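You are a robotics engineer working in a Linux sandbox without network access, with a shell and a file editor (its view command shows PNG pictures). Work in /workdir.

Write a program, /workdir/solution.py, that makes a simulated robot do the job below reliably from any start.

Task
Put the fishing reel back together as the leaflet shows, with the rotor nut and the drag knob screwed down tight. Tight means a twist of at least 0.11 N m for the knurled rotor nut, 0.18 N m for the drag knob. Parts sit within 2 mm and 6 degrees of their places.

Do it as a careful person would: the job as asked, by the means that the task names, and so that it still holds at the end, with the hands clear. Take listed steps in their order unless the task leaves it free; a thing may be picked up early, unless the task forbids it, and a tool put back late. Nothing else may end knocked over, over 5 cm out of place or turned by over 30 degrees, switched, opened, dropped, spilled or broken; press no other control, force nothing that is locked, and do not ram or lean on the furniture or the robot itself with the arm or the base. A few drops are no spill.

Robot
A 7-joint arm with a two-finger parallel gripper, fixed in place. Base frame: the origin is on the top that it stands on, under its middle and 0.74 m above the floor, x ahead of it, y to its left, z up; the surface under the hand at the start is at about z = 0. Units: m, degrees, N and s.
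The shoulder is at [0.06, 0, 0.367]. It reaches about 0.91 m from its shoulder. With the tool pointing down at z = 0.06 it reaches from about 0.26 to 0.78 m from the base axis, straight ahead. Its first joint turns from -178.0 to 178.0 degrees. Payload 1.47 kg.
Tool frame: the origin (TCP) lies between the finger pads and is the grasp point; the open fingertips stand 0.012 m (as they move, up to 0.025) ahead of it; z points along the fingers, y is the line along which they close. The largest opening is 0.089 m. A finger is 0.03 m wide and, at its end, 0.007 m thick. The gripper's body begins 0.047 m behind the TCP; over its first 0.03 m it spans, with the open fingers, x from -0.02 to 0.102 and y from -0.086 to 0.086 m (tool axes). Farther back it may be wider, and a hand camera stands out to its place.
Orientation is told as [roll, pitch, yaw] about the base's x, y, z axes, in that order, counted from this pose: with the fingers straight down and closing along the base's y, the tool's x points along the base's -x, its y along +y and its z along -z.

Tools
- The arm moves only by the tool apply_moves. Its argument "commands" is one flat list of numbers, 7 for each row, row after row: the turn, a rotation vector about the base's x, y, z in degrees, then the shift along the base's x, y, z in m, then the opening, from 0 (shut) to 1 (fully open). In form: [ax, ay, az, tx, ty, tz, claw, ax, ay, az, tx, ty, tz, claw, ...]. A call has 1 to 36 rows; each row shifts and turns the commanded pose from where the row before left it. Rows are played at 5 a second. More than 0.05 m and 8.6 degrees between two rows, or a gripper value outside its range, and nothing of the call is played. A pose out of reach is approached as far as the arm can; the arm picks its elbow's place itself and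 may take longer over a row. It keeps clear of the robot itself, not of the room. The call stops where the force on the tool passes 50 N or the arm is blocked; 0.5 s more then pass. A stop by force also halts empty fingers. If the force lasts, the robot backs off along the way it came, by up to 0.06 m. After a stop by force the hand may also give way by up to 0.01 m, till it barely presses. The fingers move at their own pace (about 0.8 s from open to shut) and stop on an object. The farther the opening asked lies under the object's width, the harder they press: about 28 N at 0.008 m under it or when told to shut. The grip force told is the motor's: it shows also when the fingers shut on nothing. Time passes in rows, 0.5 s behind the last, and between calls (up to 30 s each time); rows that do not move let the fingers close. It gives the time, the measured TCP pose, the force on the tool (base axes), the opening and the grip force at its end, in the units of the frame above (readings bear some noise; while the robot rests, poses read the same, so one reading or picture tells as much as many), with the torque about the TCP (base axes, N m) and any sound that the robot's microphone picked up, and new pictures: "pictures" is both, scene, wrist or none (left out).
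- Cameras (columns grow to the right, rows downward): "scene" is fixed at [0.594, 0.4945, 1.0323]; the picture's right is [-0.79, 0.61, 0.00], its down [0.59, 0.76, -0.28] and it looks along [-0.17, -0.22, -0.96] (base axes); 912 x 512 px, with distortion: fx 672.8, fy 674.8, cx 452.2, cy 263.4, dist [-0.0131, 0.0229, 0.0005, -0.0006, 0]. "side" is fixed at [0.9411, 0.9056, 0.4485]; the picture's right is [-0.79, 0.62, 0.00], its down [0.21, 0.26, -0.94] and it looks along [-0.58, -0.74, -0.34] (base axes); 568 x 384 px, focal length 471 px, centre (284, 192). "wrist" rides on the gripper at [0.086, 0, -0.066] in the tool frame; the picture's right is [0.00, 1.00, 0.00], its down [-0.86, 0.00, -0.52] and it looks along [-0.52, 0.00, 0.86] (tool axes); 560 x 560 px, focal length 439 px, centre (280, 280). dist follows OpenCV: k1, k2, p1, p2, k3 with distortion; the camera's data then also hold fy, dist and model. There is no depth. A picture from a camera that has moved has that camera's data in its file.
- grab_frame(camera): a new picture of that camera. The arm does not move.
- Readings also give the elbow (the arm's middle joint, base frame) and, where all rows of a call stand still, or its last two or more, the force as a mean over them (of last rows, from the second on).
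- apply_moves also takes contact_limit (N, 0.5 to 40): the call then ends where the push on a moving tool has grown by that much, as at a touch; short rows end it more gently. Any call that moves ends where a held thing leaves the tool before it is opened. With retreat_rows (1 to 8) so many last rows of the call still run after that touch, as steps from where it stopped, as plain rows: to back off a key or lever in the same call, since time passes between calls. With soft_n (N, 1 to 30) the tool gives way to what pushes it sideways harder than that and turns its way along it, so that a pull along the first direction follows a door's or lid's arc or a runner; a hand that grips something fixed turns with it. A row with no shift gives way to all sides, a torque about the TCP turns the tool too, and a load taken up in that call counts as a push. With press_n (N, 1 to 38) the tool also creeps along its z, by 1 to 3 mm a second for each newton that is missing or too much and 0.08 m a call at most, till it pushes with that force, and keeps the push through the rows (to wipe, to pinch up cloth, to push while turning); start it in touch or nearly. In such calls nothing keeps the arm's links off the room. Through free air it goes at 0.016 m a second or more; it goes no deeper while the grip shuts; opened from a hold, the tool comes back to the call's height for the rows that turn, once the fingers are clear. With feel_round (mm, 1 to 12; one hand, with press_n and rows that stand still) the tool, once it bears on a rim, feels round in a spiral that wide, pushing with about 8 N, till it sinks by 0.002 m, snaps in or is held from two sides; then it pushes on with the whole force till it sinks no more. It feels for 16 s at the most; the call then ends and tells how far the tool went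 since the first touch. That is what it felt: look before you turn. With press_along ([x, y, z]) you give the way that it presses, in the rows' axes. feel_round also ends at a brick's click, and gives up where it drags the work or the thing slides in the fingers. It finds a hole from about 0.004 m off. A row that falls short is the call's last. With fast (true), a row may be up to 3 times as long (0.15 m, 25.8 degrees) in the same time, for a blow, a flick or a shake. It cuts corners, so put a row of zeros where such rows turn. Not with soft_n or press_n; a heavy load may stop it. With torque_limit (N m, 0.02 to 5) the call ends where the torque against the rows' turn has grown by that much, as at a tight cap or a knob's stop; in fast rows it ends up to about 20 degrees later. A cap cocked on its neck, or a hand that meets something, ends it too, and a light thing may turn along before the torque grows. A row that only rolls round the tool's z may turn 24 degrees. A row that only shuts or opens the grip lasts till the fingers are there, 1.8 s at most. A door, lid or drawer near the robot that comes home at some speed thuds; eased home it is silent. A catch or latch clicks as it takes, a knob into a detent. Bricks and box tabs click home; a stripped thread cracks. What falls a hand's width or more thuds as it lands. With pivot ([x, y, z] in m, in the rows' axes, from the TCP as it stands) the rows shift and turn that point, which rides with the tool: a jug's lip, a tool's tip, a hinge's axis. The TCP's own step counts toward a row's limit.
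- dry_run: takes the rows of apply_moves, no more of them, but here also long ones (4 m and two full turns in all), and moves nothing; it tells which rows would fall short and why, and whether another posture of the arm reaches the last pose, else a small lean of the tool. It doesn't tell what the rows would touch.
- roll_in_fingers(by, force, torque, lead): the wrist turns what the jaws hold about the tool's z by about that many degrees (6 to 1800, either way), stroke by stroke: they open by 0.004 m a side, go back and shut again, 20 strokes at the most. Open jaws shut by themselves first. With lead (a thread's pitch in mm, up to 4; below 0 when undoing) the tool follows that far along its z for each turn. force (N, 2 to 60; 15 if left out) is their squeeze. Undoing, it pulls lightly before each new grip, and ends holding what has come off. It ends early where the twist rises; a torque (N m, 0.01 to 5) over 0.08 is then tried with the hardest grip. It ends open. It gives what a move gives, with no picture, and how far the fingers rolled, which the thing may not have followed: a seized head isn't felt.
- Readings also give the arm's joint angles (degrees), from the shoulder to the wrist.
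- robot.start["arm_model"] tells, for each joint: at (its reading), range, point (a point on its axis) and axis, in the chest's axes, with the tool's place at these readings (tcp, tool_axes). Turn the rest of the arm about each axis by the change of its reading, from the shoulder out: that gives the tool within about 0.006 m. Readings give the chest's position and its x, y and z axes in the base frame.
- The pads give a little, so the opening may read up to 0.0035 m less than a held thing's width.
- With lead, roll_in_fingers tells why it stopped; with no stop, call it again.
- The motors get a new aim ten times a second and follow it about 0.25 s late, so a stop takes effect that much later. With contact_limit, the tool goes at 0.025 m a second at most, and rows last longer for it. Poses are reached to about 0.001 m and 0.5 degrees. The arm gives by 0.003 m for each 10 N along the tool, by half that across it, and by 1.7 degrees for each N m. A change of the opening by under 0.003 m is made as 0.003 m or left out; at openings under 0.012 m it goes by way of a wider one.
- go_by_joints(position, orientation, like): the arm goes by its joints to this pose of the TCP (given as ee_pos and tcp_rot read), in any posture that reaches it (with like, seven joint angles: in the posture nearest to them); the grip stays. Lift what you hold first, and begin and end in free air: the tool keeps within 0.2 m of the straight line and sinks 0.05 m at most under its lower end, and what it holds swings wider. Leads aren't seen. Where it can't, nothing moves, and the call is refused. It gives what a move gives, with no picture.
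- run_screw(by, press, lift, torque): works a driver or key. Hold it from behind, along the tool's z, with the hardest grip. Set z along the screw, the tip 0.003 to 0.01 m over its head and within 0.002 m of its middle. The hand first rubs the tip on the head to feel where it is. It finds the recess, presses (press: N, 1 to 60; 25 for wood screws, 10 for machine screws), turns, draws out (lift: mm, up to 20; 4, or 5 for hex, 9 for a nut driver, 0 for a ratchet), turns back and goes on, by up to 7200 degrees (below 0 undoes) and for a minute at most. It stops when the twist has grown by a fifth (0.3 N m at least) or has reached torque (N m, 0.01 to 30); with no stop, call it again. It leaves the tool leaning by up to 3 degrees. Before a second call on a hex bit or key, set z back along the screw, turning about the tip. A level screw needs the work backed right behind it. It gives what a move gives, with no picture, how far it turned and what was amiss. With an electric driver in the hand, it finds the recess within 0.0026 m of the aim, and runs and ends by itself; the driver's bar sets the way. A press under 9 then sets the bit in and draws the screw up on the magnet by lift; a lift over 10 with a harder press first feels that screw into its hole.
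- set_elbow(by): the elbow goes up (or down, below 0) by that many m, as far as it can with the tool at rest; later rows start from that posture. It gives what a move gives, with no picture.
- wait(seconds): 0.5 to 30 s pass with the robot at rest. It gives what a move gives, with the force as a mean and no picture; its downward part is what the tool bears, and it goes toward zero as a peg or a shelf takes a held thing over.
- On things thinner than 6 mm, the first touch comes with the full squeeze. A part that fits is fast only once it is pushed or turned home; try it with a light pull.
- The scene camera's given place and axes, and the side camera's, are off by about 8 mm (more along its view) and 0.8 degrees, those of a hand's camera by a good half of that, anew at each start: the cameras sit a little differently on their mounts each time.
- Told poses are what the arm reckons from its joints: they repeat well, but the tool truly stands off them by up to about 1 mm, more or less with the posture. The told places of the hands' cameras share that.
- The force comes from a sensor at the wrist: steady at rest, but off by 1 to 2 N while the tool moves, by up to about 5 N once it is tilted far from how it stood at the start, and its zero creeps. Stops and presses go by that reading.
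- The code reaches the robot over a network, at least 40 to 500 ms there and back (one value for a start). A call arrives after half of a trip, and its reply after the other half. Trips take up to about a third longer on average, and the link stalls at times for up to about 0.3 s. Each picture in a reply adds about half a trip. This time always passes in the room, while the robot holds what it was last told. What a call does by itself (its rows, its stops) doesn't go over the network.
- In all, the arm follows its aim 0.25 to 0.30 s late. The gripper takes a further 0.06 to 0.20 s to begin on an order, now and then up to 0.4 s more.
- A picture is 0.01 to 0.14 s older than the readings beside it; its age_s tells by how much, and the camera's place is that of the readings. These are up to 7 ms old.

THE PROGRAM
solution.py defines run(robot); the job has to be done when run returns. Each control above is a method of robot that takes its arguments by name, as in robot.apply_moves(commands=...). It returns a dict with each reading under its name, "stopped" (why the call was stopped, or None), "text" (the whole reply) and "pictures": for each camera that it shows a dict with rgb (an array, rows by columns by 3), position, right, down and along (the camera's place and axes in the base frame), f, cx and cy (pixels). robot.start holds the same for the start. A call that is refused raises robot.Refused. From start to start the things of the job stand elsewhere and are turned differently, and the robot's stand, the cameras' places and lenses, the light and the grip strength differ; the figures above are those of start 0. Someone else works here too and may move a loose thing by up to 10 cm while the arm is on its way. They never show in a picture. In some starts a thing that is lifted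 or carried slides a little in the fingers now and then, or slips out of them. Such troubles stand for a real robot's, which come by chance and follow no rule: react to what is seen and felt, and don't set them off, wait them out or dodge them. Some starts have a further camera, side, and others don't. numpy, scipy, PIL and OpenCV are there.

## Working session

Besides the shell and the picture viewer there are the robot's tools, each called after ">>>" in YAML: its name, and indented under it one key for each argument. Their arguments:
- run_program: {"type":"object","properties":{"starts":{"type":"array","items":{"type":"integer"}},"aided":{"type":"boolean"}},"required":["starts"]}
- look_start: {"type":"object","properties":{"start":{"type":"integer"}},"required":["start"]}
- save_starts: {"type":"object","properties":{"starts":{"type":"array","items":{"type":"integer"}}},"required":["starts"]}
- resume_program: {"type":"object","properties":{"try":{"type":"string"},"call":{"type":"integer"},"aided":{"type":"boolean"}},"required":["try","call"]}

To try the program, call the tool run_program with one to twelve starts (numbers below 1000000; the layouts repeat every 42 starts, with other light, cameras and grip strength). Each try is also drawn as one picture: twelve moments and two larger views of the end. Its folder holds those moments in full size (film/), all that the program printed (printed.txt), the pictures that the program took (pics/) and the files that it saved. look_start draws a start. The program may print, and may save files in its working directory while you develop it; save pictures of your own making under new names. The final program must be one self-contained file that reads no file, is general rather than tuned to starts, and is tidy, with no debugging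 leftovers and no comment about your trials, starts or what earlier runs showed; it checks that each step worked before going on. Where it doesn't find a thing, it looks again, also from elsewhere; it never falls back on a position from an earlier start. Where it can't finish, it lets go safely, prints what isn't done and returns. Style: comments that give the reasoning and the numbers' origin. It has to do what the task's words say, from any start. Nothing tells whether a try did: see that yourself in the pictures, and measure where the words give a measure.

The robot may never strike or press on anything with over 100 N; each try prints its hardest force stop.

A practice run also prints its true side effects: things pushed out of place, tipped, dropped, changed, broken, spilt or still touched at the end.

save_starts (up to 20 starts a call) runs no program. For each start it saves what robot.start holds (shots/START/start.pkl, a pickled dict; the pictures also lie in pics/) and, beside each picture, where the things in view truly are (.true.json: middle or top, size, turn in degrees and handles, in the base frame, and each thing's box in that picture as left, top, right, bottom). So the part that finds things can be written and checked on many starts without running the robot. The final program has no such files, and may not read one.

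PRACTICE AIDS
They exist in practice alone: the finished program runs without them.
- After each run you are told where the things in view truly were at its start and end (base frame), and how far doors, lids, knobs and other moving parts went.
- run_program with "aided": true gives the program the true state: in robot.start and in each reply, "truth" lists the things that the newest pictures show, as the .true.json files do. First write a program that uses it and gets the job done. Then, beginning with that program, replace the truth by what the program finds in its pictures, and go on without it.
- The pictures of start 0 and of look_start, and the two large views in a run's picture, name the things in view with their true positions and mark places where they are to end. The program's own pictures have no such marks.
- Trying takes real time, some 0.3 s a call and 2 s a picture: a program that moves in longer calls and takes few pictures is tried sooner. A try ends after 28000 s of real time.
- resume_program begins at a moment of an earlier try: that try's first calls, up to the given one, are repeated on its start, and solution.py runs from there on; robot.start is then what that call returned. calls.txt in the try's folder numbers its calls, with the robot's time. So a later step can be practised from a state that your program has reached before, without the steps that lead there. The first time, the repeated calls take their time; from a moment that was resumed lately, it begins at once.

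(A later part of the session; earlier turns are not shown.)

```bash
cd /workdir && cat src/30_vision.py src/35_edges.py
```

```text
# ------------------------------------------------------------------ pictures

# Each colour as (middle, spread) of a pixel's lightness, redness and blueness: logarithms
# against the bench's own green, which takes out the light and the camera's colour cast.
COLOURS = {
    'green': ((-0.15, 0.00, 0.00), (0.45, 0.035, 0.05)),
    'white': ((0.35, 0.16, 0.11), (0.30, 0.04, 0.05)),
    'steel': ((0.05, 0.18, 0.12), (0.50, 0.05, 0.06)),
    'plate': ((-0.62, 0.12, 0.18), (0.22, 0.04, 0.05)),
    'black': ((-1.30, 0.13, 0.14), (0.25, 0.05, 0.07)),
    'blue': ((-0.85, -0.07, 0.45), (0.45, 0.07, 0.13)),
    'gold': ((-0.60, 0.36, -0.66), (0.55, 0.10, 0.17)),
    'wood': ((-0.50, 0.43, -0.20), (0.35, 0.06, 0.07)),
    'red': ((-0.42, 0.85, 0.02), (0.35, 0.13, 0.08))}


class View:
    """A picture with its camera. mount corrects the camera's told place; screens
    are things known to stand in front of the lens, such as the fingers."""

    def __init__(self, picture, mount=Pose(), screens=()):
        self.f = np.array([picture['f'], picture.get('fy', picture['f'])], float)
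        self.c = np.array([picture['cx'], picture['cy']], float) - 0.5
        rgb = np.ascontiguousarray(picture['rgb'])
        if picture.get('dist') is not None:
            K = np.array([[self.f[0], 0, self.c[0]], [0, self.f[1], self.c[1]], [0, 0, 1]])
            rgb = cv2.undistort(rgb, K, np.array(picture['dist'], float))
        self.rgb = np.float32(rgb)
        self.size = np.array(rgb.shape[1::-1])
        axes = np.array([picture['right'], picture['down'], picture['along']]).T
        self.told = Pose(picture['position'], Rotation.from_matrix(axes).as_matrix())
        self.camera = self.told @ mount
        self.screens = list(screens)
        self.tones, self.tints = None, {}

    def remount(self, mount):
        self.camera = self.told @ mount

    def project(self, points):
        local = self.camera.into(points)
        return local[..., :2] / np.maximum(local[..., 2:], 1e-3) * self.f + self.c

    def rays(self, pixels):
        ways = np.c_[(pixels - self.c) / self.f, np.ones(len(pixels))] @ self.camera.R.T
        return ways / np.linalg.norm(ways, axis=1)[:, None]

    def on_level(self, pixel, z):
        """Where a pixel's ray comes down to height z."""
        way = self.rays(pixel[None])[0]
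        return self.camera.p + way * (z - self.camera.p[2]) / min(way[2], -1e-3)

    def inside(self, pixels, border=0):
        return ((pixels >= border) & (pixels <= self.size - 1 - border)).all(-1)

    def tint(self, colour, pixels):
        """How well these pixels fit a colour, from 0 to 1."""
        if self.tones is None:
            logs = np.log(cv2.GaussianBlur(self.rgb, (0, 0), 0.7) + 10)
            r, g, b = logs[::4, ::4].reshape(-1, 3).T
            # A cast makes the bench warmer or cooler, but leaves it 0.11 to 0.2 greener than grey.
            bench = (np.abs(g - (r + b) / 2 - 0.16) < 0.085) & (np.abs(r - b) < 0.5) & (g > 4)
            logs -= np.median([r[bench], g[bench], b[bench]], axis=1) if bench.sum() > 100 else (4.8, 5.0, 4.85)
            self.tones = np.dstack([logs.mean(2), logs[..., 0] - logs[..., 1], logs[..., 2] - logs[..., 1]])
        if colour not in self.tints:
            middle, spread = np.float32(COLOURS[colour])
            self.tints[colour] = 1 / (1 + (((self.tones - middle) / spread) ** 2).sum(2) ** 2 / 36)
        return read(self.tints[colour], pixels)


def read(image, pixels):
    return cv2.remap(image, np.float32(pixels), None, cv2.INTER_LINEAR)


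def square_grid(reach, count):
    steps = np.linspace(-reach, reach, count)
    return np.stack(np.meshgrid(steps, steps), -1).reshape(-1, 2)


# ------------------------------------------------------------------ finding things by colour

def match(view, model, pose, around, reach=0.0):
    """Slide a model up to reach from pose, keeping its height, to where the picture shows its
    colours best, and those of the things around it outside its outline. Gives (score, pose)."""
    eye, middle = view.camera.p, pose.out(model.middle)
    depth = view.camera.into(middle)[2]
    if depth < 0.03:
        return 0.0, pose
    centre, scale, count = view.project(middle), view.f[0] / depth, 36
    pixels = centre + square_grid(1.3 * (model.radius + 3 * MM) * scale, count)
    ways = view.rays(pixels)
    own, colour = first_hit([(model, pose)], eye, ways)
    other, other_colour = first_hit(around + ON_BENCH, eye, ways)
    outline = np.isfinite(own).reshape(count, count)
    rim = ndimage.binary_dilation(outline, iterations=4) & ~ndimage.binary_dilation(outline)
    free = np.isinf(first_hit(view.screens, eye, ways)[0]) & view.inside(pixels)
    body, rim = free & (own < other), free & rim.ravel()
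    if body.sum() < 0.25 * outline.sum() or body.sum() < 8:
        return 0.0, pose
    shifts = square_grid(reach * scale, 11 if reach else 1)
    total, weights = np.zeros(len(shifts)), 0.0
    for part, colours in ((body, colour), (rim, other_colour)):
        for name in set(colours[part]) - {''}:
            group = pixels[part & (colours == name)]
            total += len(group) ** 0.7 * np.log(view.tint(name, group + shifts[:, None]).mean(1) + 0.03)
            weights += len(group) ** 0.7
    best = np.argmax(total - 1e-3 * np.linalg.norm(shifts, axis=1))
    score = np.exp(total[best] / weights) * (body.sum() / outline.sum()) ** 0.25
    return float(score), pose.shifted(view.on_level(centre + shifts[best], middle[2]) - middle)


def best_match(view, model, pose, around, reach, swing=180):
    """match over the headings within swing degrees of the pose's; coarse, then fine."""
    swing = min(swing, model.period_at(pose) / 2)
    for step, span in ((15, swing), (4, min(swing, 12)), (1.5, min(swing, 3))):
        turned = [pose.turned(about_z(by), model.middle) for by in step * np.arange(-(span // step), span // step + 1)]
        score, pose = max((match(view, model, p, around, reach) for p in turned), key=lambda m: m[0])
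        reach /= 2.5
        if score < 0.2:
            break
    return score, pose


def evidence(view, model, pose, around):
    """How much better the picture's colours fit with a thing in it than without, from -1 to 1."""
    eye, middle, others = view.camera.p, pose.out(model.middle), around + view.screens + ON_BENCH
    pixels = view.project(middle) + square_grid(model.radius * view.f[0] / norm(middle - eye), 36)
    pixels = pixels[view.inside(pixels)]
    sights = [first_hit(things, eye, view.rays(pixels))[1] for things in (others + [(model, pose)], others)]
    differ = (sights[0] != sights[1]) & (sights[0] != '') & (sights[1] != '')
    fits = [sum(view.tint(name, pixels[None, differ & (sight == name)]).sum() for name in set(sight[differ]))
            for sight in sights]
    return (fits[0] - fits[1]) / max(1, differ.sum())


def patches(view, model, centre, reach, around, most):
    """The middles (pixels) of patches of a thing's own colour and about its size, best first, from a
    map of centre's level within reach of it. The things around must not explain a patch, but
    should explain most of what lies round it, which rules out the floor and the leaflet's drawings."""
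    size = min(model.radius, 0.04)
    count = 2 * int(reach / (size / 4)) + 1
    pixels = view.project(centre + np.c_[square_grid(reach, count), np.zeros(count ** 2)])
    inside, expected = view.inside(pixels), np.full(count ** 2, '', 'U5')
    expected[inside] = first_hit(around + view.screens + ON_BENCH, view.camera.p, view.rays(pixels[inside]))[1]
    grid, expected = pixels.reshape(count, count, 2), expected.reshape(count, count)
    explained = np.full((count, count), 0.3, np.float32)
    for name in set(expected.ravel()) - {''}:
        explained = np.where(expected == name, view.tint(name, grid), explained)
    own = view.tint(model.colour, grid) * (1 - explained)
    patch = cv2.GaussianBlur(own, (0, 0), 2) - cv2.GaussianBlur(own, (0, 0), 6)
    explained, away = cv2.GaussianBlur(explained, (0, 0), 1.5), 7 * model.radius / size
    sides = [ndimage.shift(explained, away * about_z(by)[0, :2], order=0, cval=0.3) for by in range(0, 360, 45)]
    patch *= np.minimum(1, 2 * np.sort(sides, axis=0)[2:4].mean(0) + 0.05)
    peaks = np.flatnonzero((patch == ndimage.maximum_filter(patch, 7)) & (patch > 0.015))
    return pixels[peaks[np.argsort(-patch.ravel()[peaks])[:most]]]


def search(view, model, centre, reach, around, most=5, fallen=False):
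    """Likely poses of a thing within reach of centre: (score, pose), best first. It stands
    upright on the bench, unless it has fallen: then it may lie any way up on any flat top."""
    turns = [np.eye(3)] + [about_y(tilt) @ about_z(-side) for tilt, side in (LYING[model] if fallen else ())]
    found = []
    for pixel in patches(view, model, centre, reach, around, most):
        for R, level in itertools.product(turns, LEVELS if fallen else (0.0,)):
            middle = view.on_level(pixel, level - ((model.corners - model.middle) @ R[2]).min())
            if 0 < gap(around + ON_BENCH, np.array([[*middle[:2], level + 0.5 * MM]])) < 4 * MM:
                found.append(best_match(view, model, Pose(middle - R @ model.middle, R), around, 0.5 * model.radius))
    return sorted(found, key=lambda m: -m[0])


def find_leaflet(views, reel):
    """The leaflet stands behind the rod stub: try its lower and side edges on a grid of poses
    there, for white paper just inside them and none just outside."""
    frame = LEAFLET.solids[0].frame
    edges = [((0, y), (1, 0)) for y in np.linspace(-0.2, 0.2, 15)]
    edges += [((-x, 0.21 * side), (0, side)) for x in np.linspace(0.01, 0.3, 12) for side in (-1, 1)]
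    at, outward = (np.c_[part, np.zeros(len(edges))] for part in zip(*edges))
    shifts = (square_grid(0.2, 67) - (0.3, 0))
    shifts = np.c_[shifts, np.zeros(len(shifts))][shifts[:, 0] > -0.32]
    best = (-1.0, None)
    for yaw in range(-27, 28, 2):
        turned = reel @ upright((0, 0, 0), yaw)
        inner, outer = ((turned @ frame).out(at + by * outward) + (shifts @ reel.R.T)[:, None]
                        for by in (-0.007, 0.007))
        score = sum((view.tint('white', view.project(inner)) * view.inside(view.project(outer))
                     * (1 - view.tint('white', view.project(outer)))).mean(1) for view in views)
        if score.max() > best[0]:
            best = (score.max(), Pose(reel.out(shifts[score.argmax()]), turned.R))
    return best[1]


# ------------------------------------------------------------------ measuring things by their edges

def outline(view, model, pose, around):
    """The model's edge points that the camera should see: places, pixels and the edges' normals there."""
    eye = view.camera.p
    points, ways = map(np.vstack, zip(*(solid.edges(pose.into(eye)) for solid in model.solids)))
    points, ways = pose.out(points), ways @ pose.R.T
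    far = np.linalg.norm(points - eye, axis=1)
    sights = (points - eye) / far[:, None]
    pixels = view.project(points)
    seen = view.inside(pixels, 6) & (first_hit([(model, pose)] + around + view.screens, eye, sights)[0] > far - MM)
    points, pixels = points[seen], pixels[seen]
    along = view.project(points + 0.1 * MM * ways[seen]) - pixels
    return points, pixels, along[:, ::-1] * (1, -1) / (np.linalg.norm(along, axis=1)[:, None] + 1e-9)


def contrast(view, pixels, normals, offsets):
    """Change of colour over one pixel across the edges, at these offsets (half a pixel apart) from them.
    It is taken against the local brightness, so that dark things count too; grain alone gives about 1."""
    offsets = np.r_[offsets[0] - 0.5, offsets, offsets[-1] + 0.5]
    across = pixels[:, None] + offsets[:, None] * normals[:, None]
    along = (normals[:, ::-1] * (1, -1))[:, None]
    profile = sum(cv2.remap(view.rgb, np.float32(across + k * along), None, cv2.INTER_CUBIC,
                            borderMode=cv2.BORDER_REPLICATE) for k in (-2, -1, 0, 1, 2)) / 5
    change = np.linalg.norm(profile[:, 2:] - profile[:, :-2], axis=2)
    return change / (1.5 + 0.02 * profile.mean((1, 2))[:, None])


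def snap(view, model, pose, around, reach, turns=(0,)):
    """Shift a pose by up to reach pixels, and turn it, to where its whole outline lies on edges.
    Gives (score, pose)."""
    middle = pose.out(model.middle)
    shifts, offsets = square_grid(reach, 2 * reach + 1), np.arange(-1.5 * reach, 1.5 * reach + 0.1, 0.5)
    best = (0.0, pose)
    for by in turns:
        turned = pose.turned(about_z(by), model.middle)
        _, pixels, normals = outline(view, model, turned, around)
        if len(pixels) < 8:
            continue
        strength = np.tanh(ndimage.maximum_filter1d(contrast(view, pixels, normals, offsets), 3) / 6)
        column = np.rint(2 * (normals @ shifts.T - offsets[0])).astype(int)
        score = np.take_along_axis(strength, column, 1).mean(0) - 0.002 * np.linalg.norm(shifts, axis=1)
        if score.max() > best[0]:
            moved = view.on_level(view.project(middle) + shifts[score.argmax()], middle[2])
            best = (score.max(), turned.shifted(moved - middle))
    return best


def edge_pairs(view, model, pose, around, reach):
    """Pair the model's edge points (own frame) with the picture's edges within reach pixels.
    Gives the points, the pixels, the edges' normals and the pairs' weights."""
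    points, pixels, normals = outline(view, model, pose, around)
    if not len(points):
        return points, pixels, normals, np.zeros(0)
    offsets = np.arange(-reach - 0.5, reach + 0.6, 0.5)
    strength = contrast(view, pixels, normals, offsets)
    before, here, after = strength[:, :-2], strength[:, 1:-1], strength[:, 2:]
    peaks = here * ((here >= before) & (here > after))
    pick = np.arange(len(points)), np.argmax(np.sqrt(peaks) * np.exp(-(offsets[1:-1] / reach) ** 2), axis=1)
    between = np.clip(0.5 * (before - after)[pick] / ((before - 2 * here + after)[pick] - 1e-6), -1, 1)
    found = pixels + (offsets[1:-1][pick[1]] + 0.5 * between)[:, None] * normals
    return pose.into(points), found, normals, np.clip((peaks[pick] - 1.2) / 3, 0, 1)


def fit(views, model, pose, around, play, axes=np.eye(3), starts=None, mount=None):
    """Least-squares fit of a pose to the edges in some views. play says how far it may be off along
    and about axes (mm, degrees); starts are the poses that each view by itself suggests. With mount,
    the hand camera's seat is fitted as well. Gives the pose, the share of edges met, and the mount."""
    units = np.repeat([MM, np.radians(1)], 3)
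    spread = np.r_[units * play, units * np.repeat([5, 0.6], 3) * (mount is not None)] + 1e-9
    so_far, starts, misses = np.zeros(12), starts or [pose] * len(views), np.zeros(0)
    for view in views if mount else ():
        view.remount(mount)
    for reach in (5, 3, 2, 1.5):
        pairs = [edge_pairs(view, model, start, around, reach) for view, start in zip(views, starts)]
        weights = np.concatenate([pair[3] for pair in pairs])
        if len(weights) < 8:
            return pose, 0.0, mount
        for tolerance in (4 * reach, reach / 2, reach / 4, reach / 4):
            middle, rows, misses = pose.out(model.middle), [], []
            for view, (own, found, normals, _) in zip(views, pairs):
                points = pose.out(own)
                local = view.camera.into(points)
                slope = normals * view.f / local[:, 2:]
                slope = np.c_[slope, -(slope * local[:, :2]).sum(1) / local[:, 2]]
                outer = slope @ view.camera.R.T
                rows.append(np.c_[outer @ axes, np.cross(points - middle, outer) @ axes,
                                  -slope, np.cross(slope, local)])
                misses.append(((found - view.project(points)) * normals).sum(1))
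            rows, misses = np.vstack(rows) * spread, np.concatenate(misses)
            trust = weights / (1 + (misses / tolerance) ** 2)
            step = np.linalg.solve(rows.T * trust @ rows + np.eye(12), rows.T @ (trust * misses) - so_far)
            so_far += step
            step = step * spread
            pose = pose.turned(turn(axes @ step[3:6]), model.middle).shifted(axes @ step[:3])
            if mount is not None:
                mount = mount @ Pose(step[6:9], turn(step[9:]))
                for view in views:
                    view.remount(mount)
        starts = [pose] * len(views)
    return pose, float(np.mean((np.abs(misses) < 1) & (weights > 0.3))), mount


def merit(views, model, pose, around, share):
    """How sure a fit is: the mean of the colours' score and the share of edges met. A thing
    that is there gives 0.7 to 1, a shadow or another thing 0.55 at most."""
    return (np.mean([match(view, model, pose, around)[0] for view in views]) + share) / 2


def measure(view, model, pose, around, reach):
    """Shift and turn a thing, on its level, to where one picture shows it: (merit, pose).
    Glare can fool the colours, so the edges are also tried from the given pose."""
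    period, found = model.period_at(pose), []
    turns = np.arange(-90, 90, 4) if period == 180 else np.arange(-6, 7, 2) if period else (0,)
    for start in (pose, best_match(view, model, pose, around, reach, swing=12)[1]):
        start = snap(view, model, start, around, 6, turns)[1]
        fitted, share, _ = fit([view], model, start, around, (4, 4, 0, 0, 0, 4 * bool(period)))
        found.append((merit([view], model, fitted, around, share), fitted))
    return max(found, key=lambda m: m[0])


def locate(views, model, guess, around):
    """The pose of a fallen thing from pictures taken from different sides: (merit, pose).
    It lies as the guess has it, or else leans on something, at any height."""
    starts = [measure(view, model, guess, around, 0.015)[1] for view in views]
    play = (5, 5, 0.3, 0, 0, 6 * bool(model.period_at(guess)))
    pose, share, _ = fit(views, model, starts[-1], around, play, starts=starts)
    found = [(merit(views, model, pose, around, share), pose)]
    snaps = [snap(view, model, Pose(start.p, pose.R), around, 4) for view, start in zip(views, starts)]
    for step, axis in itertools.product((14, 7), np.eye(3)):
        tipped = [[snap(view, model, start.turned(turn(axis * np.radians(by)), model.middle), around, 4)
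                   for view, (_, start) in zip(views, snaps)] for by in (-step, step)]
        snaps = max([snaps] + tipped, key=lambda pair: sum(score for score, _ in pair))
    pose, share, _ = fit(views, model, snaps[-1][1], around, (8,) * 6, starts=[start for _, start in snaps])
    found.append((merit(views, model, pose, around, share) - 0.04, pose))
    return max(found, key=lambda m: m[0])


def in_hand(view, model, pose, around, tool):
    """The pose of a part between the pads. One picture tells little along its line of sight, so that is settled
    by what is likely: the part lies about as it was taken (the more the hand leant, the farther the pads may have
    pushed it along), or else it has slid, more likely down than up, and tipped. Far slides are tried last."""
    astray, axes = min(1.4, 0.3 + 0.04 * (180 - tool.tilt)), about_z(heading(tool.R[:, 1]) - 90)      # mm
    for slides in (itertools.product((0,), np.arange(-6, 13, 1.5), (0, -3, 3, -7, 7, -12, 12)),
                   itertools.product(range(-12, 13, 2), range(-8, 17, 2), range(-20, 21, 5))):
        tries = []
        for along, down, tip in slides:
            tipped = pose.turned(turn(tool.R[:, 1] * np.radians(tip)), model.middle)
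            guess = tipped.shifted(axes @ (along, 0, -down) * MM)
            score, snapped = snap(view, model, snap(view, model, guess, around, int(1 + 12 * astray))[1], around, 2)
            slid, off = bool(along or down or tip), norm(snapped.p - guess.p) / MM / astray
            doubt = 0.04 * slid + 0.02 * (down < 0) + 0.004 * abs(tip) + 0.003 * off ** 2
            tries.append((score - doubt, slid, guess, snapped))
        _, slid, guess, snapped = max(tries, key=lambda t: t[0])
        play = (astray, 0.15, 1.5 if slid else 0.15, 0, slid, bool(model.period))
        seen, share, _ = fit([view], model, guess, around, play, axes, [snapped])
        if share > 0.45:
            return seen
    return pose
```

```bash
cd /workdir && cat src/50_plan.py | sed -n 1,200p; grep -n LEAFLET src/20_things.py
```

```text
# ------------------------------------------------------------------ planning

HOVER = 0.11        # this far back from a grasp, the thing is in the middle of the picture, 0.2 m from the lens
ROOM = 1.5 * MM     # least gap between the hand and other things: three times the arm's scatter
POISED = 6 * MM     # the fingertips stop this far over a part before they feel for it
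LEANS = range(-40, 73, 8)   # beyond these the camera, or the box on the hand's back, comes down to the bench
OFFSETS = (0, 5, -5, 8, -8, 11, -11)    # places of a part across the 30 mm wide pads, mm
FLIP = turn([np.pi, 0, 0])


def hand_gaps(things, origins, axes, opening):
    """The hand's least gap to things, for each of many poses."""
    centres, radii = hand_balls(opening)
    return gaps(things, centres @ np.swapaxes(axes, -1, -2) + np.asarray(origins)[..., None, :], radii).min(-1)


def tips_at(point, yaw, lean):
    """The shut hand with its fingertips at a point; leaning, it has their lower corners there."""
    return tool_at(point, yaw, lean) @ Pose((np.sign(lean) * 0.015, 0, -fingertip(0)))


def tried(tool, failed):
    """Whether a tool pose is much like one of those that have failed."""
    return any(norm(tool.p - other.p) < 0.02 and norm(rotvec_of(tool.R @ other.R.T)) < 0.4 for other in failed)


class Grasp:
    """A planned hold on a part at pose. way leads back out from it. With feel, the fingertips
    go down until they touch what the part lies on. A direct grasp can take it on to the shaft."""

    def __init__(self, part, pose, grip, tool, feel):
        self.part, self.pose, self.grip, self.tool, self.feel = part, pose, grip, tool, feel
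        self.held = tool.inverse() @ pose
        self.opening, self.way, self.direct = FULL, UP, True

    def follow(self, seen):
        """Move with the part to where a closer look has shown it."""
        spin = about_z(wrap(seen.yaw - self.pose.yaw) if self.grip.yaws else 0.0)
        self.tool = Pose(seen.p + spin @ (self.tool.p - self.pose.p), spin @ self.tool.R)
        self.pose, self.held, self.way = seen, self.tool.inverse() @ seen, spin @ self.way


class Planner:
    """Chooses grasps and ways among the things whose poses are in places."""

    def __init__(self, arm, places):
        self.arm, self.places = arm, places

    def around(self, *but):
        return [(model, pose) for model, pose in self.places.items() if model not in but]

    def obstacles(self, *but):
        return self.around(*but) + ON_BENCH + [(WALL, self.places[LEAFLET]), (BACK, self.places[REEL])]

    def passable(self, tool, opening, things, way=np.zeros(3), room=ROOM, spare=4):
        """Whether the arm reaches a pose and can go on by way from there, keeping room from things."""
        steps = np.linspace(0, 1, int(norm(way) / 0.008) + 2)[:, None] * way
        if hand_gaps(things, tool.p + steps, tool.R, opening).min() < room:
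            return False
        postures = (self.arm.posture(tool.shifted(step), spare) for step in steps[[0, -1]])
        return all(joints is not None and gap(things, *self.arm.link_balls(joints)) > room for joints in postures)

    def shapes(self, part, pose):
        """The ways to take a part between the pads: (cost, pose, grip, tool's origin, tool's axes, feel).
        Leaning lengthens the reach; holding the part off the pads' middle gets them past a
        neighbour, or their corner off the bench."""
        for rank, grip in enumerate(GRIPS[part]):
            tip, point = fingertip(grip.width), pose.out(UP * grip.level)
            holds = [(abs(lean) + abs(offset) + 3 * (grip.bites[0] - bite) / MM, lean, offset, bite, False)
                     for lean in LEANS for offset in OFFSETS for bite in grip.bites
                     if abs(offset) + bite / MM * abs(np.sin(np.radians(lean))) < 12.5]
            if grip.level < 2 * MM and pose.tilt < 8:
                # A washer on a flat top needs all the depth there is; no corner may stand more than 0.7 mm lower.
                holds += [(30 + abs(lean) + abs(offset), lean, offset, -0.7 * MM - abs(lean) * 0.08 * MM, True)
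                          for lean, offset in [(0, offset) for offset in OFFSETS] + [(8, -11), (-8, 11)]]
            for yaw in grip.yaws or range(0, 360, 15):
                closing = pose.R @ about_z(yaw)[:, 1]
                roll = np.degrees(np.arcsin(np.clip(closing[2], -1, 1)))
                if abs(roll) > 35:
                    continue
                level = about_z(heading(closing) - 90) @ turn([np.radians(roll), 0, 0])
                axes = {lean: level @ about_y(lean) @ DOWN for lean in LEANS}
                extra = 25 * rank + 1.5 * abs(roll) + abs(wrap(heading(closing) - 90 - self.arm.easy_yaw(point))) / 30
                for cost, lean, offset, bite, feel in holds:
                    yield cost + extra, pose, grip, point - axes[lean] @ (offset * MM, 0, tip - bite), axes[lean], feel

    def grasps(self, part):
        """The grasps at which the hand has room, open and shut: (cost, grasp), cheapest first."""
        pose, things = self.places[part], self.around(part)
        poses = [pose, pose.turned(pose.R @ FLIP @ pose.R.T, part.middle)] if part in TWO_SIDED else [pose]
        shapes = [shape for lying in poses if lying.tilt < 125 or part not in TWO_SIDED
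                  for shape in self.shapes(part, lying) if self.arm.in_reach(shape[3], shape[4])]
        shapes.sort(key=lambda shape: shape[0])
        middle, queue, order = pose.out(part.middle), [], itertools.count()
        for first in range(0, len(shapes), 300):
            for grip in GRIPS[part]:
                batch = [shape for shape in shapes[first:first + 300] if shape[2] is grip]
                if not batch:
                    continue
                costs, lyings, _, origins, axes, feels = map(np.array, zip(*batch))
                sights = origins + axes @ (LENS - HOVER * UP) - middle
                far = np.linalg.norm(sights, axis=1)
                costs = costs + 15 * (first_hit(things, middle, sights / far[:, None])[0] < far)
                shut = hand_gaps(things + ON_BENCH, origins, axes, grip.width)
                for slack, extra in ((grip.slack, 0), (2.5 * MM, 6)):
                    opening = min(FULL, grip.width + 2 * slack)
                    room = hand_gaps(things, origins, axes, opening)
                    past = hand_gaps([(part, pose)] + ON_BENCH, origins, axes, opening)
                    for i in np.flatnonzero(np.minimum.reduce([room, shut, past]) >= ROOM):
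                        grasp = Grasp(part, lyings[i], grip, Pose(origins[i], axes[i]), feels[i])
                        grasp.opening = opening
                        heapq.heappush(queue, (costs[i] + extra + 4 * max(0.0, 4 - room[i] / MM), next(order), grasp))
            while queue and (first + 300 >= len(shapes) or queue[0][0] <= shapes[first + 300][0]):
                yield heapq.heappop(queue)[::2]

    def find_way(self, grasp):
        """Whether hand and part can get out, along the fingers or else straight up; sets the grasp's way."""
        things, corners = self.obstacles(grasp.part), grasp.pose.out(grasp.part.corners)
        touching = min(0.0, gap(things, corners)) - MM
        for way in (-grasp.tool.R[:, 2], UP):
            if (gap(things, corners + np.arange(0, HOVER, 0.005)[:, None, None] * way) > touching
                    and self.passable(grasp.tool, grasp.opening, self.obstacles(), HOVER * way, MM)):
                grasp.way = way
                return True
        return False

    def grasp(self, part, failed=()):
        """The best direct grasp, or else the one that can lay the part down flattest, or None.
        Grasps much like the tool poses in failed are passed over."""
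        fits, others = {}, []
        for cost, grasp in self.grasps(part):
            if tried(grasp.tool, failed):
                continue
            held = grasp.held
            kind = (grasp.grip, *(held.p / MM).round(), *held.R[:, 0 if part is ROTOR else 2].round(2))
            if kind not in fits and part is not REST:
                fits[kind] = self.release(part, grasp.grip, held), self.laid_down(part, grasp.grip, held)[:1]
            direct, laid = fits.get(kind, (True, []))
            if direct and self.find_way(grasp):
                return grasp
            others += [(cost / 4 + more, grasp) for more, pose in laid
                       if not direct and pose.tilt < max(20, grasp.pose.tilt - 45)]
        for _, grasp in sorted(others, key=lambda other: other[0]):
            if self.find_way(grasp):
                grasp.direct = False
                return grasp
        return None

    def release(self, part, grip, held, room=ROOM):
        """The pose, on the shaft, at which to let go of a part that lies in the hand as held: on its
        landing, or as near to it as the fingers can follow. None if they can't get it on the shaft."""
        seat, reel, things = SEATS[part], self.places[REEL], self.obstacles(part)
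        opening, best = min(FULL, grip.width + 2 * LET_GO), (np.inf, None)
        yaws = (0,) if part is ROTOR else range(0, 360, 15)
        goals = [upright(reel.p + UP * seat.engaged, reel.yaw + yaw) for yaw in yaws]
        tools = [goal @ held.inverse() for goal in goals]
        if tools[0].tilt < 120:
            return None
        rooms = hand_gaps(things, [tool.p for tool in tools], np.array([tool.R for tool in tools]), opening)
        depths = np.arange(0, seat.engaged - seat.landing + 1e-6, 0.5 * MM)
        for i in sorted(np.flatnonzero(rooms >= room), key=lambda i: abs(self.arm.twist(tools[i]))):
            on_the_way = hand_gaps(things, tools[i].p - depths[:, None] * UP, tools[i].R, opening)
            depth = depths[np.minimum.accumulate(on_the_way) >= room][-1]
            cost = (depths[-1] - depth) / MM + abs(self.arm.twist(tools[i])) / 40
            rise = UP * (TIP + 0.035 - seat.engaged + depth)
            if cost < best[0] and self.passable(tools[i].raised(-depth), opening, things, rise, room):
                best = (cost, goals[i].raised(-depth))
            if best[0] <= abs(self.arm.twist(tools[i])) / 40:
                break
        return best[1]

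    @staticmethod
    def laid_down(part, grip, held):
        """The ways to lay a held part on the bench so that it falls upright or stays as it is, the fingers leaving
        it 8 mm over the bench at most: (cost, its pose over the origin for a tool with yaw 0), the flattest first."""
        options = []
        for lean in LEANS:
            tool = tool_at((0, 0, 0), 0, lean)
            pose = tool @ held
            lowest = pose.out(part.corners)[:, 2].min()
            centres, radii = hand_balls(grip.width)
            drop = max(0.0, lowest + ROOM - (tool.out(centres)[:, 2] - radii).min())
            settles = pose.tilt < RIGHTING[part] or any(abs(pose.tilt - tilt) < 4.5 for tilt, _ in LYING[part])
            if drop <= 8 * MM and settles:
                laid = pose.shifted(UP * (drop - lowest) - pose.out(part.middle) * (1, 1, 0))
                options.append((pose.tilt + 2 * drop / MM, laid))
        return sorted(options, key=lambda option: option[0])

    def lay_down(self, part, grip, held, spots):
        """Tool poses that lay a held part on a free one of spots: near ones first, but well away from
        the bench's front edge, which lies on the reel's side away from the rod stub."""
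        things, reel = self.obstacles(part), self.places[REEL]
        spots = [spot for spot in spots if gap(self.around(part), spot[None], 0.06) > 0]
        spots.sort(key=lambda spot: norm(spot - self.arm.aim.p) + 3 * max(0.0, reel.into(spot)[0] + 0.03))
        for (_, laid), spot in itertools.product(self.laid_down(part, grip, held)[:4], spots):
            for twist in (0, 45, -45, 90, -90, 170):
                tool = upright(spot, self.arm.easy_yaw(spot) + twist) @ laid @ held.inverse()
                if (hand_gaps(self.around(part), tool.p, tool.R, FULL) > 0.012
59:LEAFLET = Model('leaflet', 'white', (-95, 0, 132), 270, 360, [
```

```bash
cd /workdir
sed -n 55,75p src/20_things.py; sed -n 200,330p src/50_plan.py
```

```text
RIBS = [Pose((x * MM, 0, 18 * MM)) for x in (26, -26)]

# The leaflet leans back from its lower edge (the origin) and faces along x. It is
# 420 mm wide; the model adds what its place may be off by.
LEAFLET = Model('leaflet', 'white', (-95, 0, 132), 270, 360, [
    Block((-325, 0), (-218, 218), (-3, 0), 'white', frame=Pose((0, 0, 2 * MM), about_y(54)))])
# The wall stands about 0.3 m behind that edge; it is given in the leaflet's frame.
WALL = Model('wall', '', (-300, 0, 400), 800, 360, [Block((-450, -250), (-600, 600), (0, 800), '')])
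# Other things, such as an oil can, stand along the back of the bench. That strip, in the reel's frame, is kept out of.
BACK = Model('back of the bench', '', (-385, 0, 100), 950, 360, [Block((-500, -270), (-900, 900), (0, 200), '')])

# The bench, and the block that the arm stands on, with its foot and its pole.
BENCH = Model('bench', 'green', (0, 0, 0), 5000, 0, [Block((-3000, 3000), (-3000, 3000), (-100, 0), 'green')])
ON_BENCH = [(BENCH, Pose())]
STAND = Model('stand', 'black', (0, 0, 100), 700, 0, [
    Block((-165, 140), (-140, 220), (66, 104), 'black'), Tube(240, 0, 66, ''), Tube(70, 104, 700, '', at=(-110, 170))])


# Besides upright, a fallen part can lie on these faces of its hull: (tilt, heading of the
# side that is down). A washer may lean on something. TWO_SIDED parts go on either way up.
LYING = {ROTOR: [(180, 0), (119, 180), (68, 0), (92, 160), (92, -160), (125, 45), (125, -45), (90, 90), (90, -90)],
                if (hand_gaps(self.around(part), tool.p, tool.R, FULL) > 0.012
                        and self.passable(tool, grip.width, things, UP * HOVER, MM)):
                    yield tool
                    break

    def presses(self, part):
        """Where the shut fingertips have room to press on a part: (a point on its top, the tool's poses there)."""
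        pose, things = self.places[part], self.obstacles(part)
        middle = pose.out(part.middle)
        tools = [tips_at((0, 0, 0), self.arm.easy_yaw(middle) + twist, lean)
                 for lean in sorted(LEANS, key=abs) for twist in sorted(range(-165, 166, 15), key=abs)]
        origins, axes = np.array([tool.p for tool in tools]), np.array([tool.R for tool in tools])
        for eye in middle + np.c_[square_grid(0.8 * part.radius, 7), np.ones(49)]:
            depth = first_hit([(part, pose)], eye, -UP[None])[0][0]
            if np.isfinite(depth):
                top = eye - UP * depth
                room = np.minimum(hand_gaps(things, origins + top, axes, 0.0),
                                  hand_gaps([(part, pose)], origins + top + POISED * UP, axes, 0.0))
                roomy = [tools[i].shifted(top) for i in np.flatnonzero(room >= ROOM)]
                yield top, [tool for tool in roomy if self.arm.in_reach(tool.p, tool.R)]

    def shoves(self, part, shift):
        """Poses of the shut fingers just behind a part, square to shift and low enough to push it that way."""
        pose, things = self.places[part], self.obstacles()
        middle, top = pose.out(part.middle), pose.out(part.corners)[:, 2].max()
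        rolls = part is not ROTOR and abs(pose.tilt - 90) < 15
        heights = [z for z in LEVELS[:2] + 2.5 * MM if z < min(middle[2], top - 5 * MM) and not rolls]
        backs = np.outer(np.arange(0.012, part.radius + 0.035, 0.004), -shift / norm(shift))
        for lean, side, z in itertools.product(sorted(LEANS, key=abs), (90, -90, 0, 180), heights):
            tool = tips_at((*middle[:2], z), heading(shift) + side, lean)
            yield from map(tool.shifted, backs[hand_gaps(things, tool.p + backs, tool.R, 0.0) >= ROOM][:1])

    def drags(self, part):
        """The ways to get a part that can't be grasped into the open with the shut fingers: (the tool's pose, whether
        it presses on the part, where the tool comes from, the shift, the way out), the most useful first. Pushing it
        from behind comes before drawing it along by its top, which fails if it clings to the bench."""
        pose, things, presses = self.places[part], self.obstacles(part), list(self.presses(part))
        middle, corners = pose.out(part.middle), pose.out(part.corners)
        floor = corners[:, 2].min()
        corners[:, 2] = np.maximum(corners[:, 2], floor + 3 * MM)       # so that they meet the side of a low step
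        touching = min(0.0, gap(things, corners)) - MM
        reachable = functools.cache(lambda tool: self.arm.posture(tool) is not None)

        def awkward(shift):
            there = Pose(middle + shift)
            room = gap(self.around(part), there.p + np.outer((0, 0.05), UP), 0.06)
            return 0.7 * norm(self.easier(there).p - there.p) - room

        def on_top(shift):
            # Pressed behind its middle by about its height times the friction, it doesn't tip.
            behind = -0.4 * shift / norm(shift)
            presses.sort(key=lambda press: norm((press[0] - middle - behind * (press[0][2] - floor))[:2]))
            return itertools.islice((tool for _, tools in presses for tool in tools if reachable(tool)), 300)

        shifts = sorted((far * about_z(by)[0] for by in range(0, 360, 20) for far in (0.06, 0.03)), key=awkward)
        shifts = [s for s in shifts if gap(things, corners + np.linspace(0, 1, 13)[:, None, None] * s) >= touching]
        pushed = ((tool, False, shift) for shift in shifts if awkward(shift) < awkward(0.0)
                  for tool in self.shoves(part, shift))
        drawn = ((tool, True, shift) for shift in shifts for tool in on_top(shift))
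        for tool, press, shift in itertools.chain(pushed, drawn):
            ways = (HOVER * UP, -HOVER * tool.R[:, 2], shift) if self.passable(tool, 0.0, things, shift) else ()
            ways_in = [way for way in ways if self.passable(tool.raised(POISED), 0.0, self.obstacles(), way)]
            ways_out = [way for way in ways[:2] if self.passable(tool.shifted(shift), 0.0, things, way)]
            if ways_in and ways_out:
                yield tool, press, ways_in[0], shift, ways_out[0]

    def lookouts(self, point, far):
        """Tool poses from which the hand camera sees a point from so far, with nothing between the fingers."""
        things = self.obstacles()
        for lean, twist in itertools.product((20, 0, 40, -20), (0, 60, -60, 120, -120, 170)):
            tool = tool_at((0, 0, 0), self.arm.easy_yaw(point) + twist, lean)
            tool = tool.shifted(point - tool.out(LENS + far * SIGHT))
            sight = (point - tool.out(LENS)) / far
            if (first_hit(things, tool.out(LENS), sight[None])[0][0] > far - 0.012
                    and all(self.passable(tool, opening, things, room=0.015, spare=10) for opening in (FULL, 0.02))):
                yield tool

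    def easier(self, tool):
        """The nearest pose that points straight down, well within the arm's reach."""
        out = (tool.p - self.arm.foot) * (1, 1, 0)
        return tool_at(tool.p + out * (np.clip(norm(out), 0.36, 0.6) / norm(out) - 1), yaw_of(tool))

    def route(self, goal, load=None):
        """Poses from the present one to goal over the things on the way, or None. load is (model, its
        pose in the tool's frame) for a thing in the hand, which is kept low for as long as it can be."""
        arm, start, step = self.arm, self.arm.aim, 0.02 if load else 0.035
        openings = [arm.width] if load else np.linspace(arm.width, arm.opening, 3)      # the fingers move on the way
        centres, radii = map(np.concatenate, zip(*map(hand_balls, openings)))
        things = self.obstacles()
        if load:
            things, corners = self.obstacles(load[0]), load[1].out(load[0].corners)
            centres, radii = np.vstack([centres, corners]), np.r_[radii, np.zeros(len(corners))]
        margin = min([0.015] + [gap(things, end.out(centres), radii) - MM for end in (start, goal)])

        def lowest(tool, floor):
            z = 0.45
            while z > floor:
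                spare = gap(things, tool.at_height(z).out(centres), radii) - margin
                if spare < MM:
                    return z
                z -= min(spare, 0.025)
            return floor

        detour = [start, self.easier(start), self.easier(goal), goal]
        best = (-0.02, None)        # the balls that stand for the forearm are bigger than it by about that much
        for corners, floor in itertools.product(([start, goal], detour), (0, 0.2, 0.3)):
            track = [start] + [t for a, b in zip(corners, corners[1:]) for t in arm.line(a, b, 0.6 * step, 7, arc=True)]
            need = np.array([lowest(t, max(floor, min(start.p[2], goal.p[2]) if load else t.p[2])) for t in track])
            need[[0, -1]] = np.maximum(need[[0, -1]], (start.p[2], goal.p[2]))
            need = np.minimum(np.maximum.accumulate(need), np.maximum.accumulate(need[::-1])[::-1])     # no dips
            apart = np.abs(np.subtract.outer(range(len(need)), range(len(need))))
            track = [t.at_height(z) for t, z in zip(track, (need - 0.8 * step * apart).max(1))]         # no steps
            path = arm.line(start, track[0], step) + track[1:] + arm.line(track[-1], goal, step)
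            joints, room = arm.joints, 0.0
            for tool in path:
                joints = arm.solve(tool, joints, 1, 0) if gap(things, tool.out(centres), radii) >= margin - MM else None
                if joints is None or abs(joints[4]) > 100:
                    break
                room = min(room, gap(things, *arm.link_balls(joints)))
            else:
                if room == 0:
                    return path
                best = max(best, (room, path), key=lambda option: option[0])
        return best[1]
```

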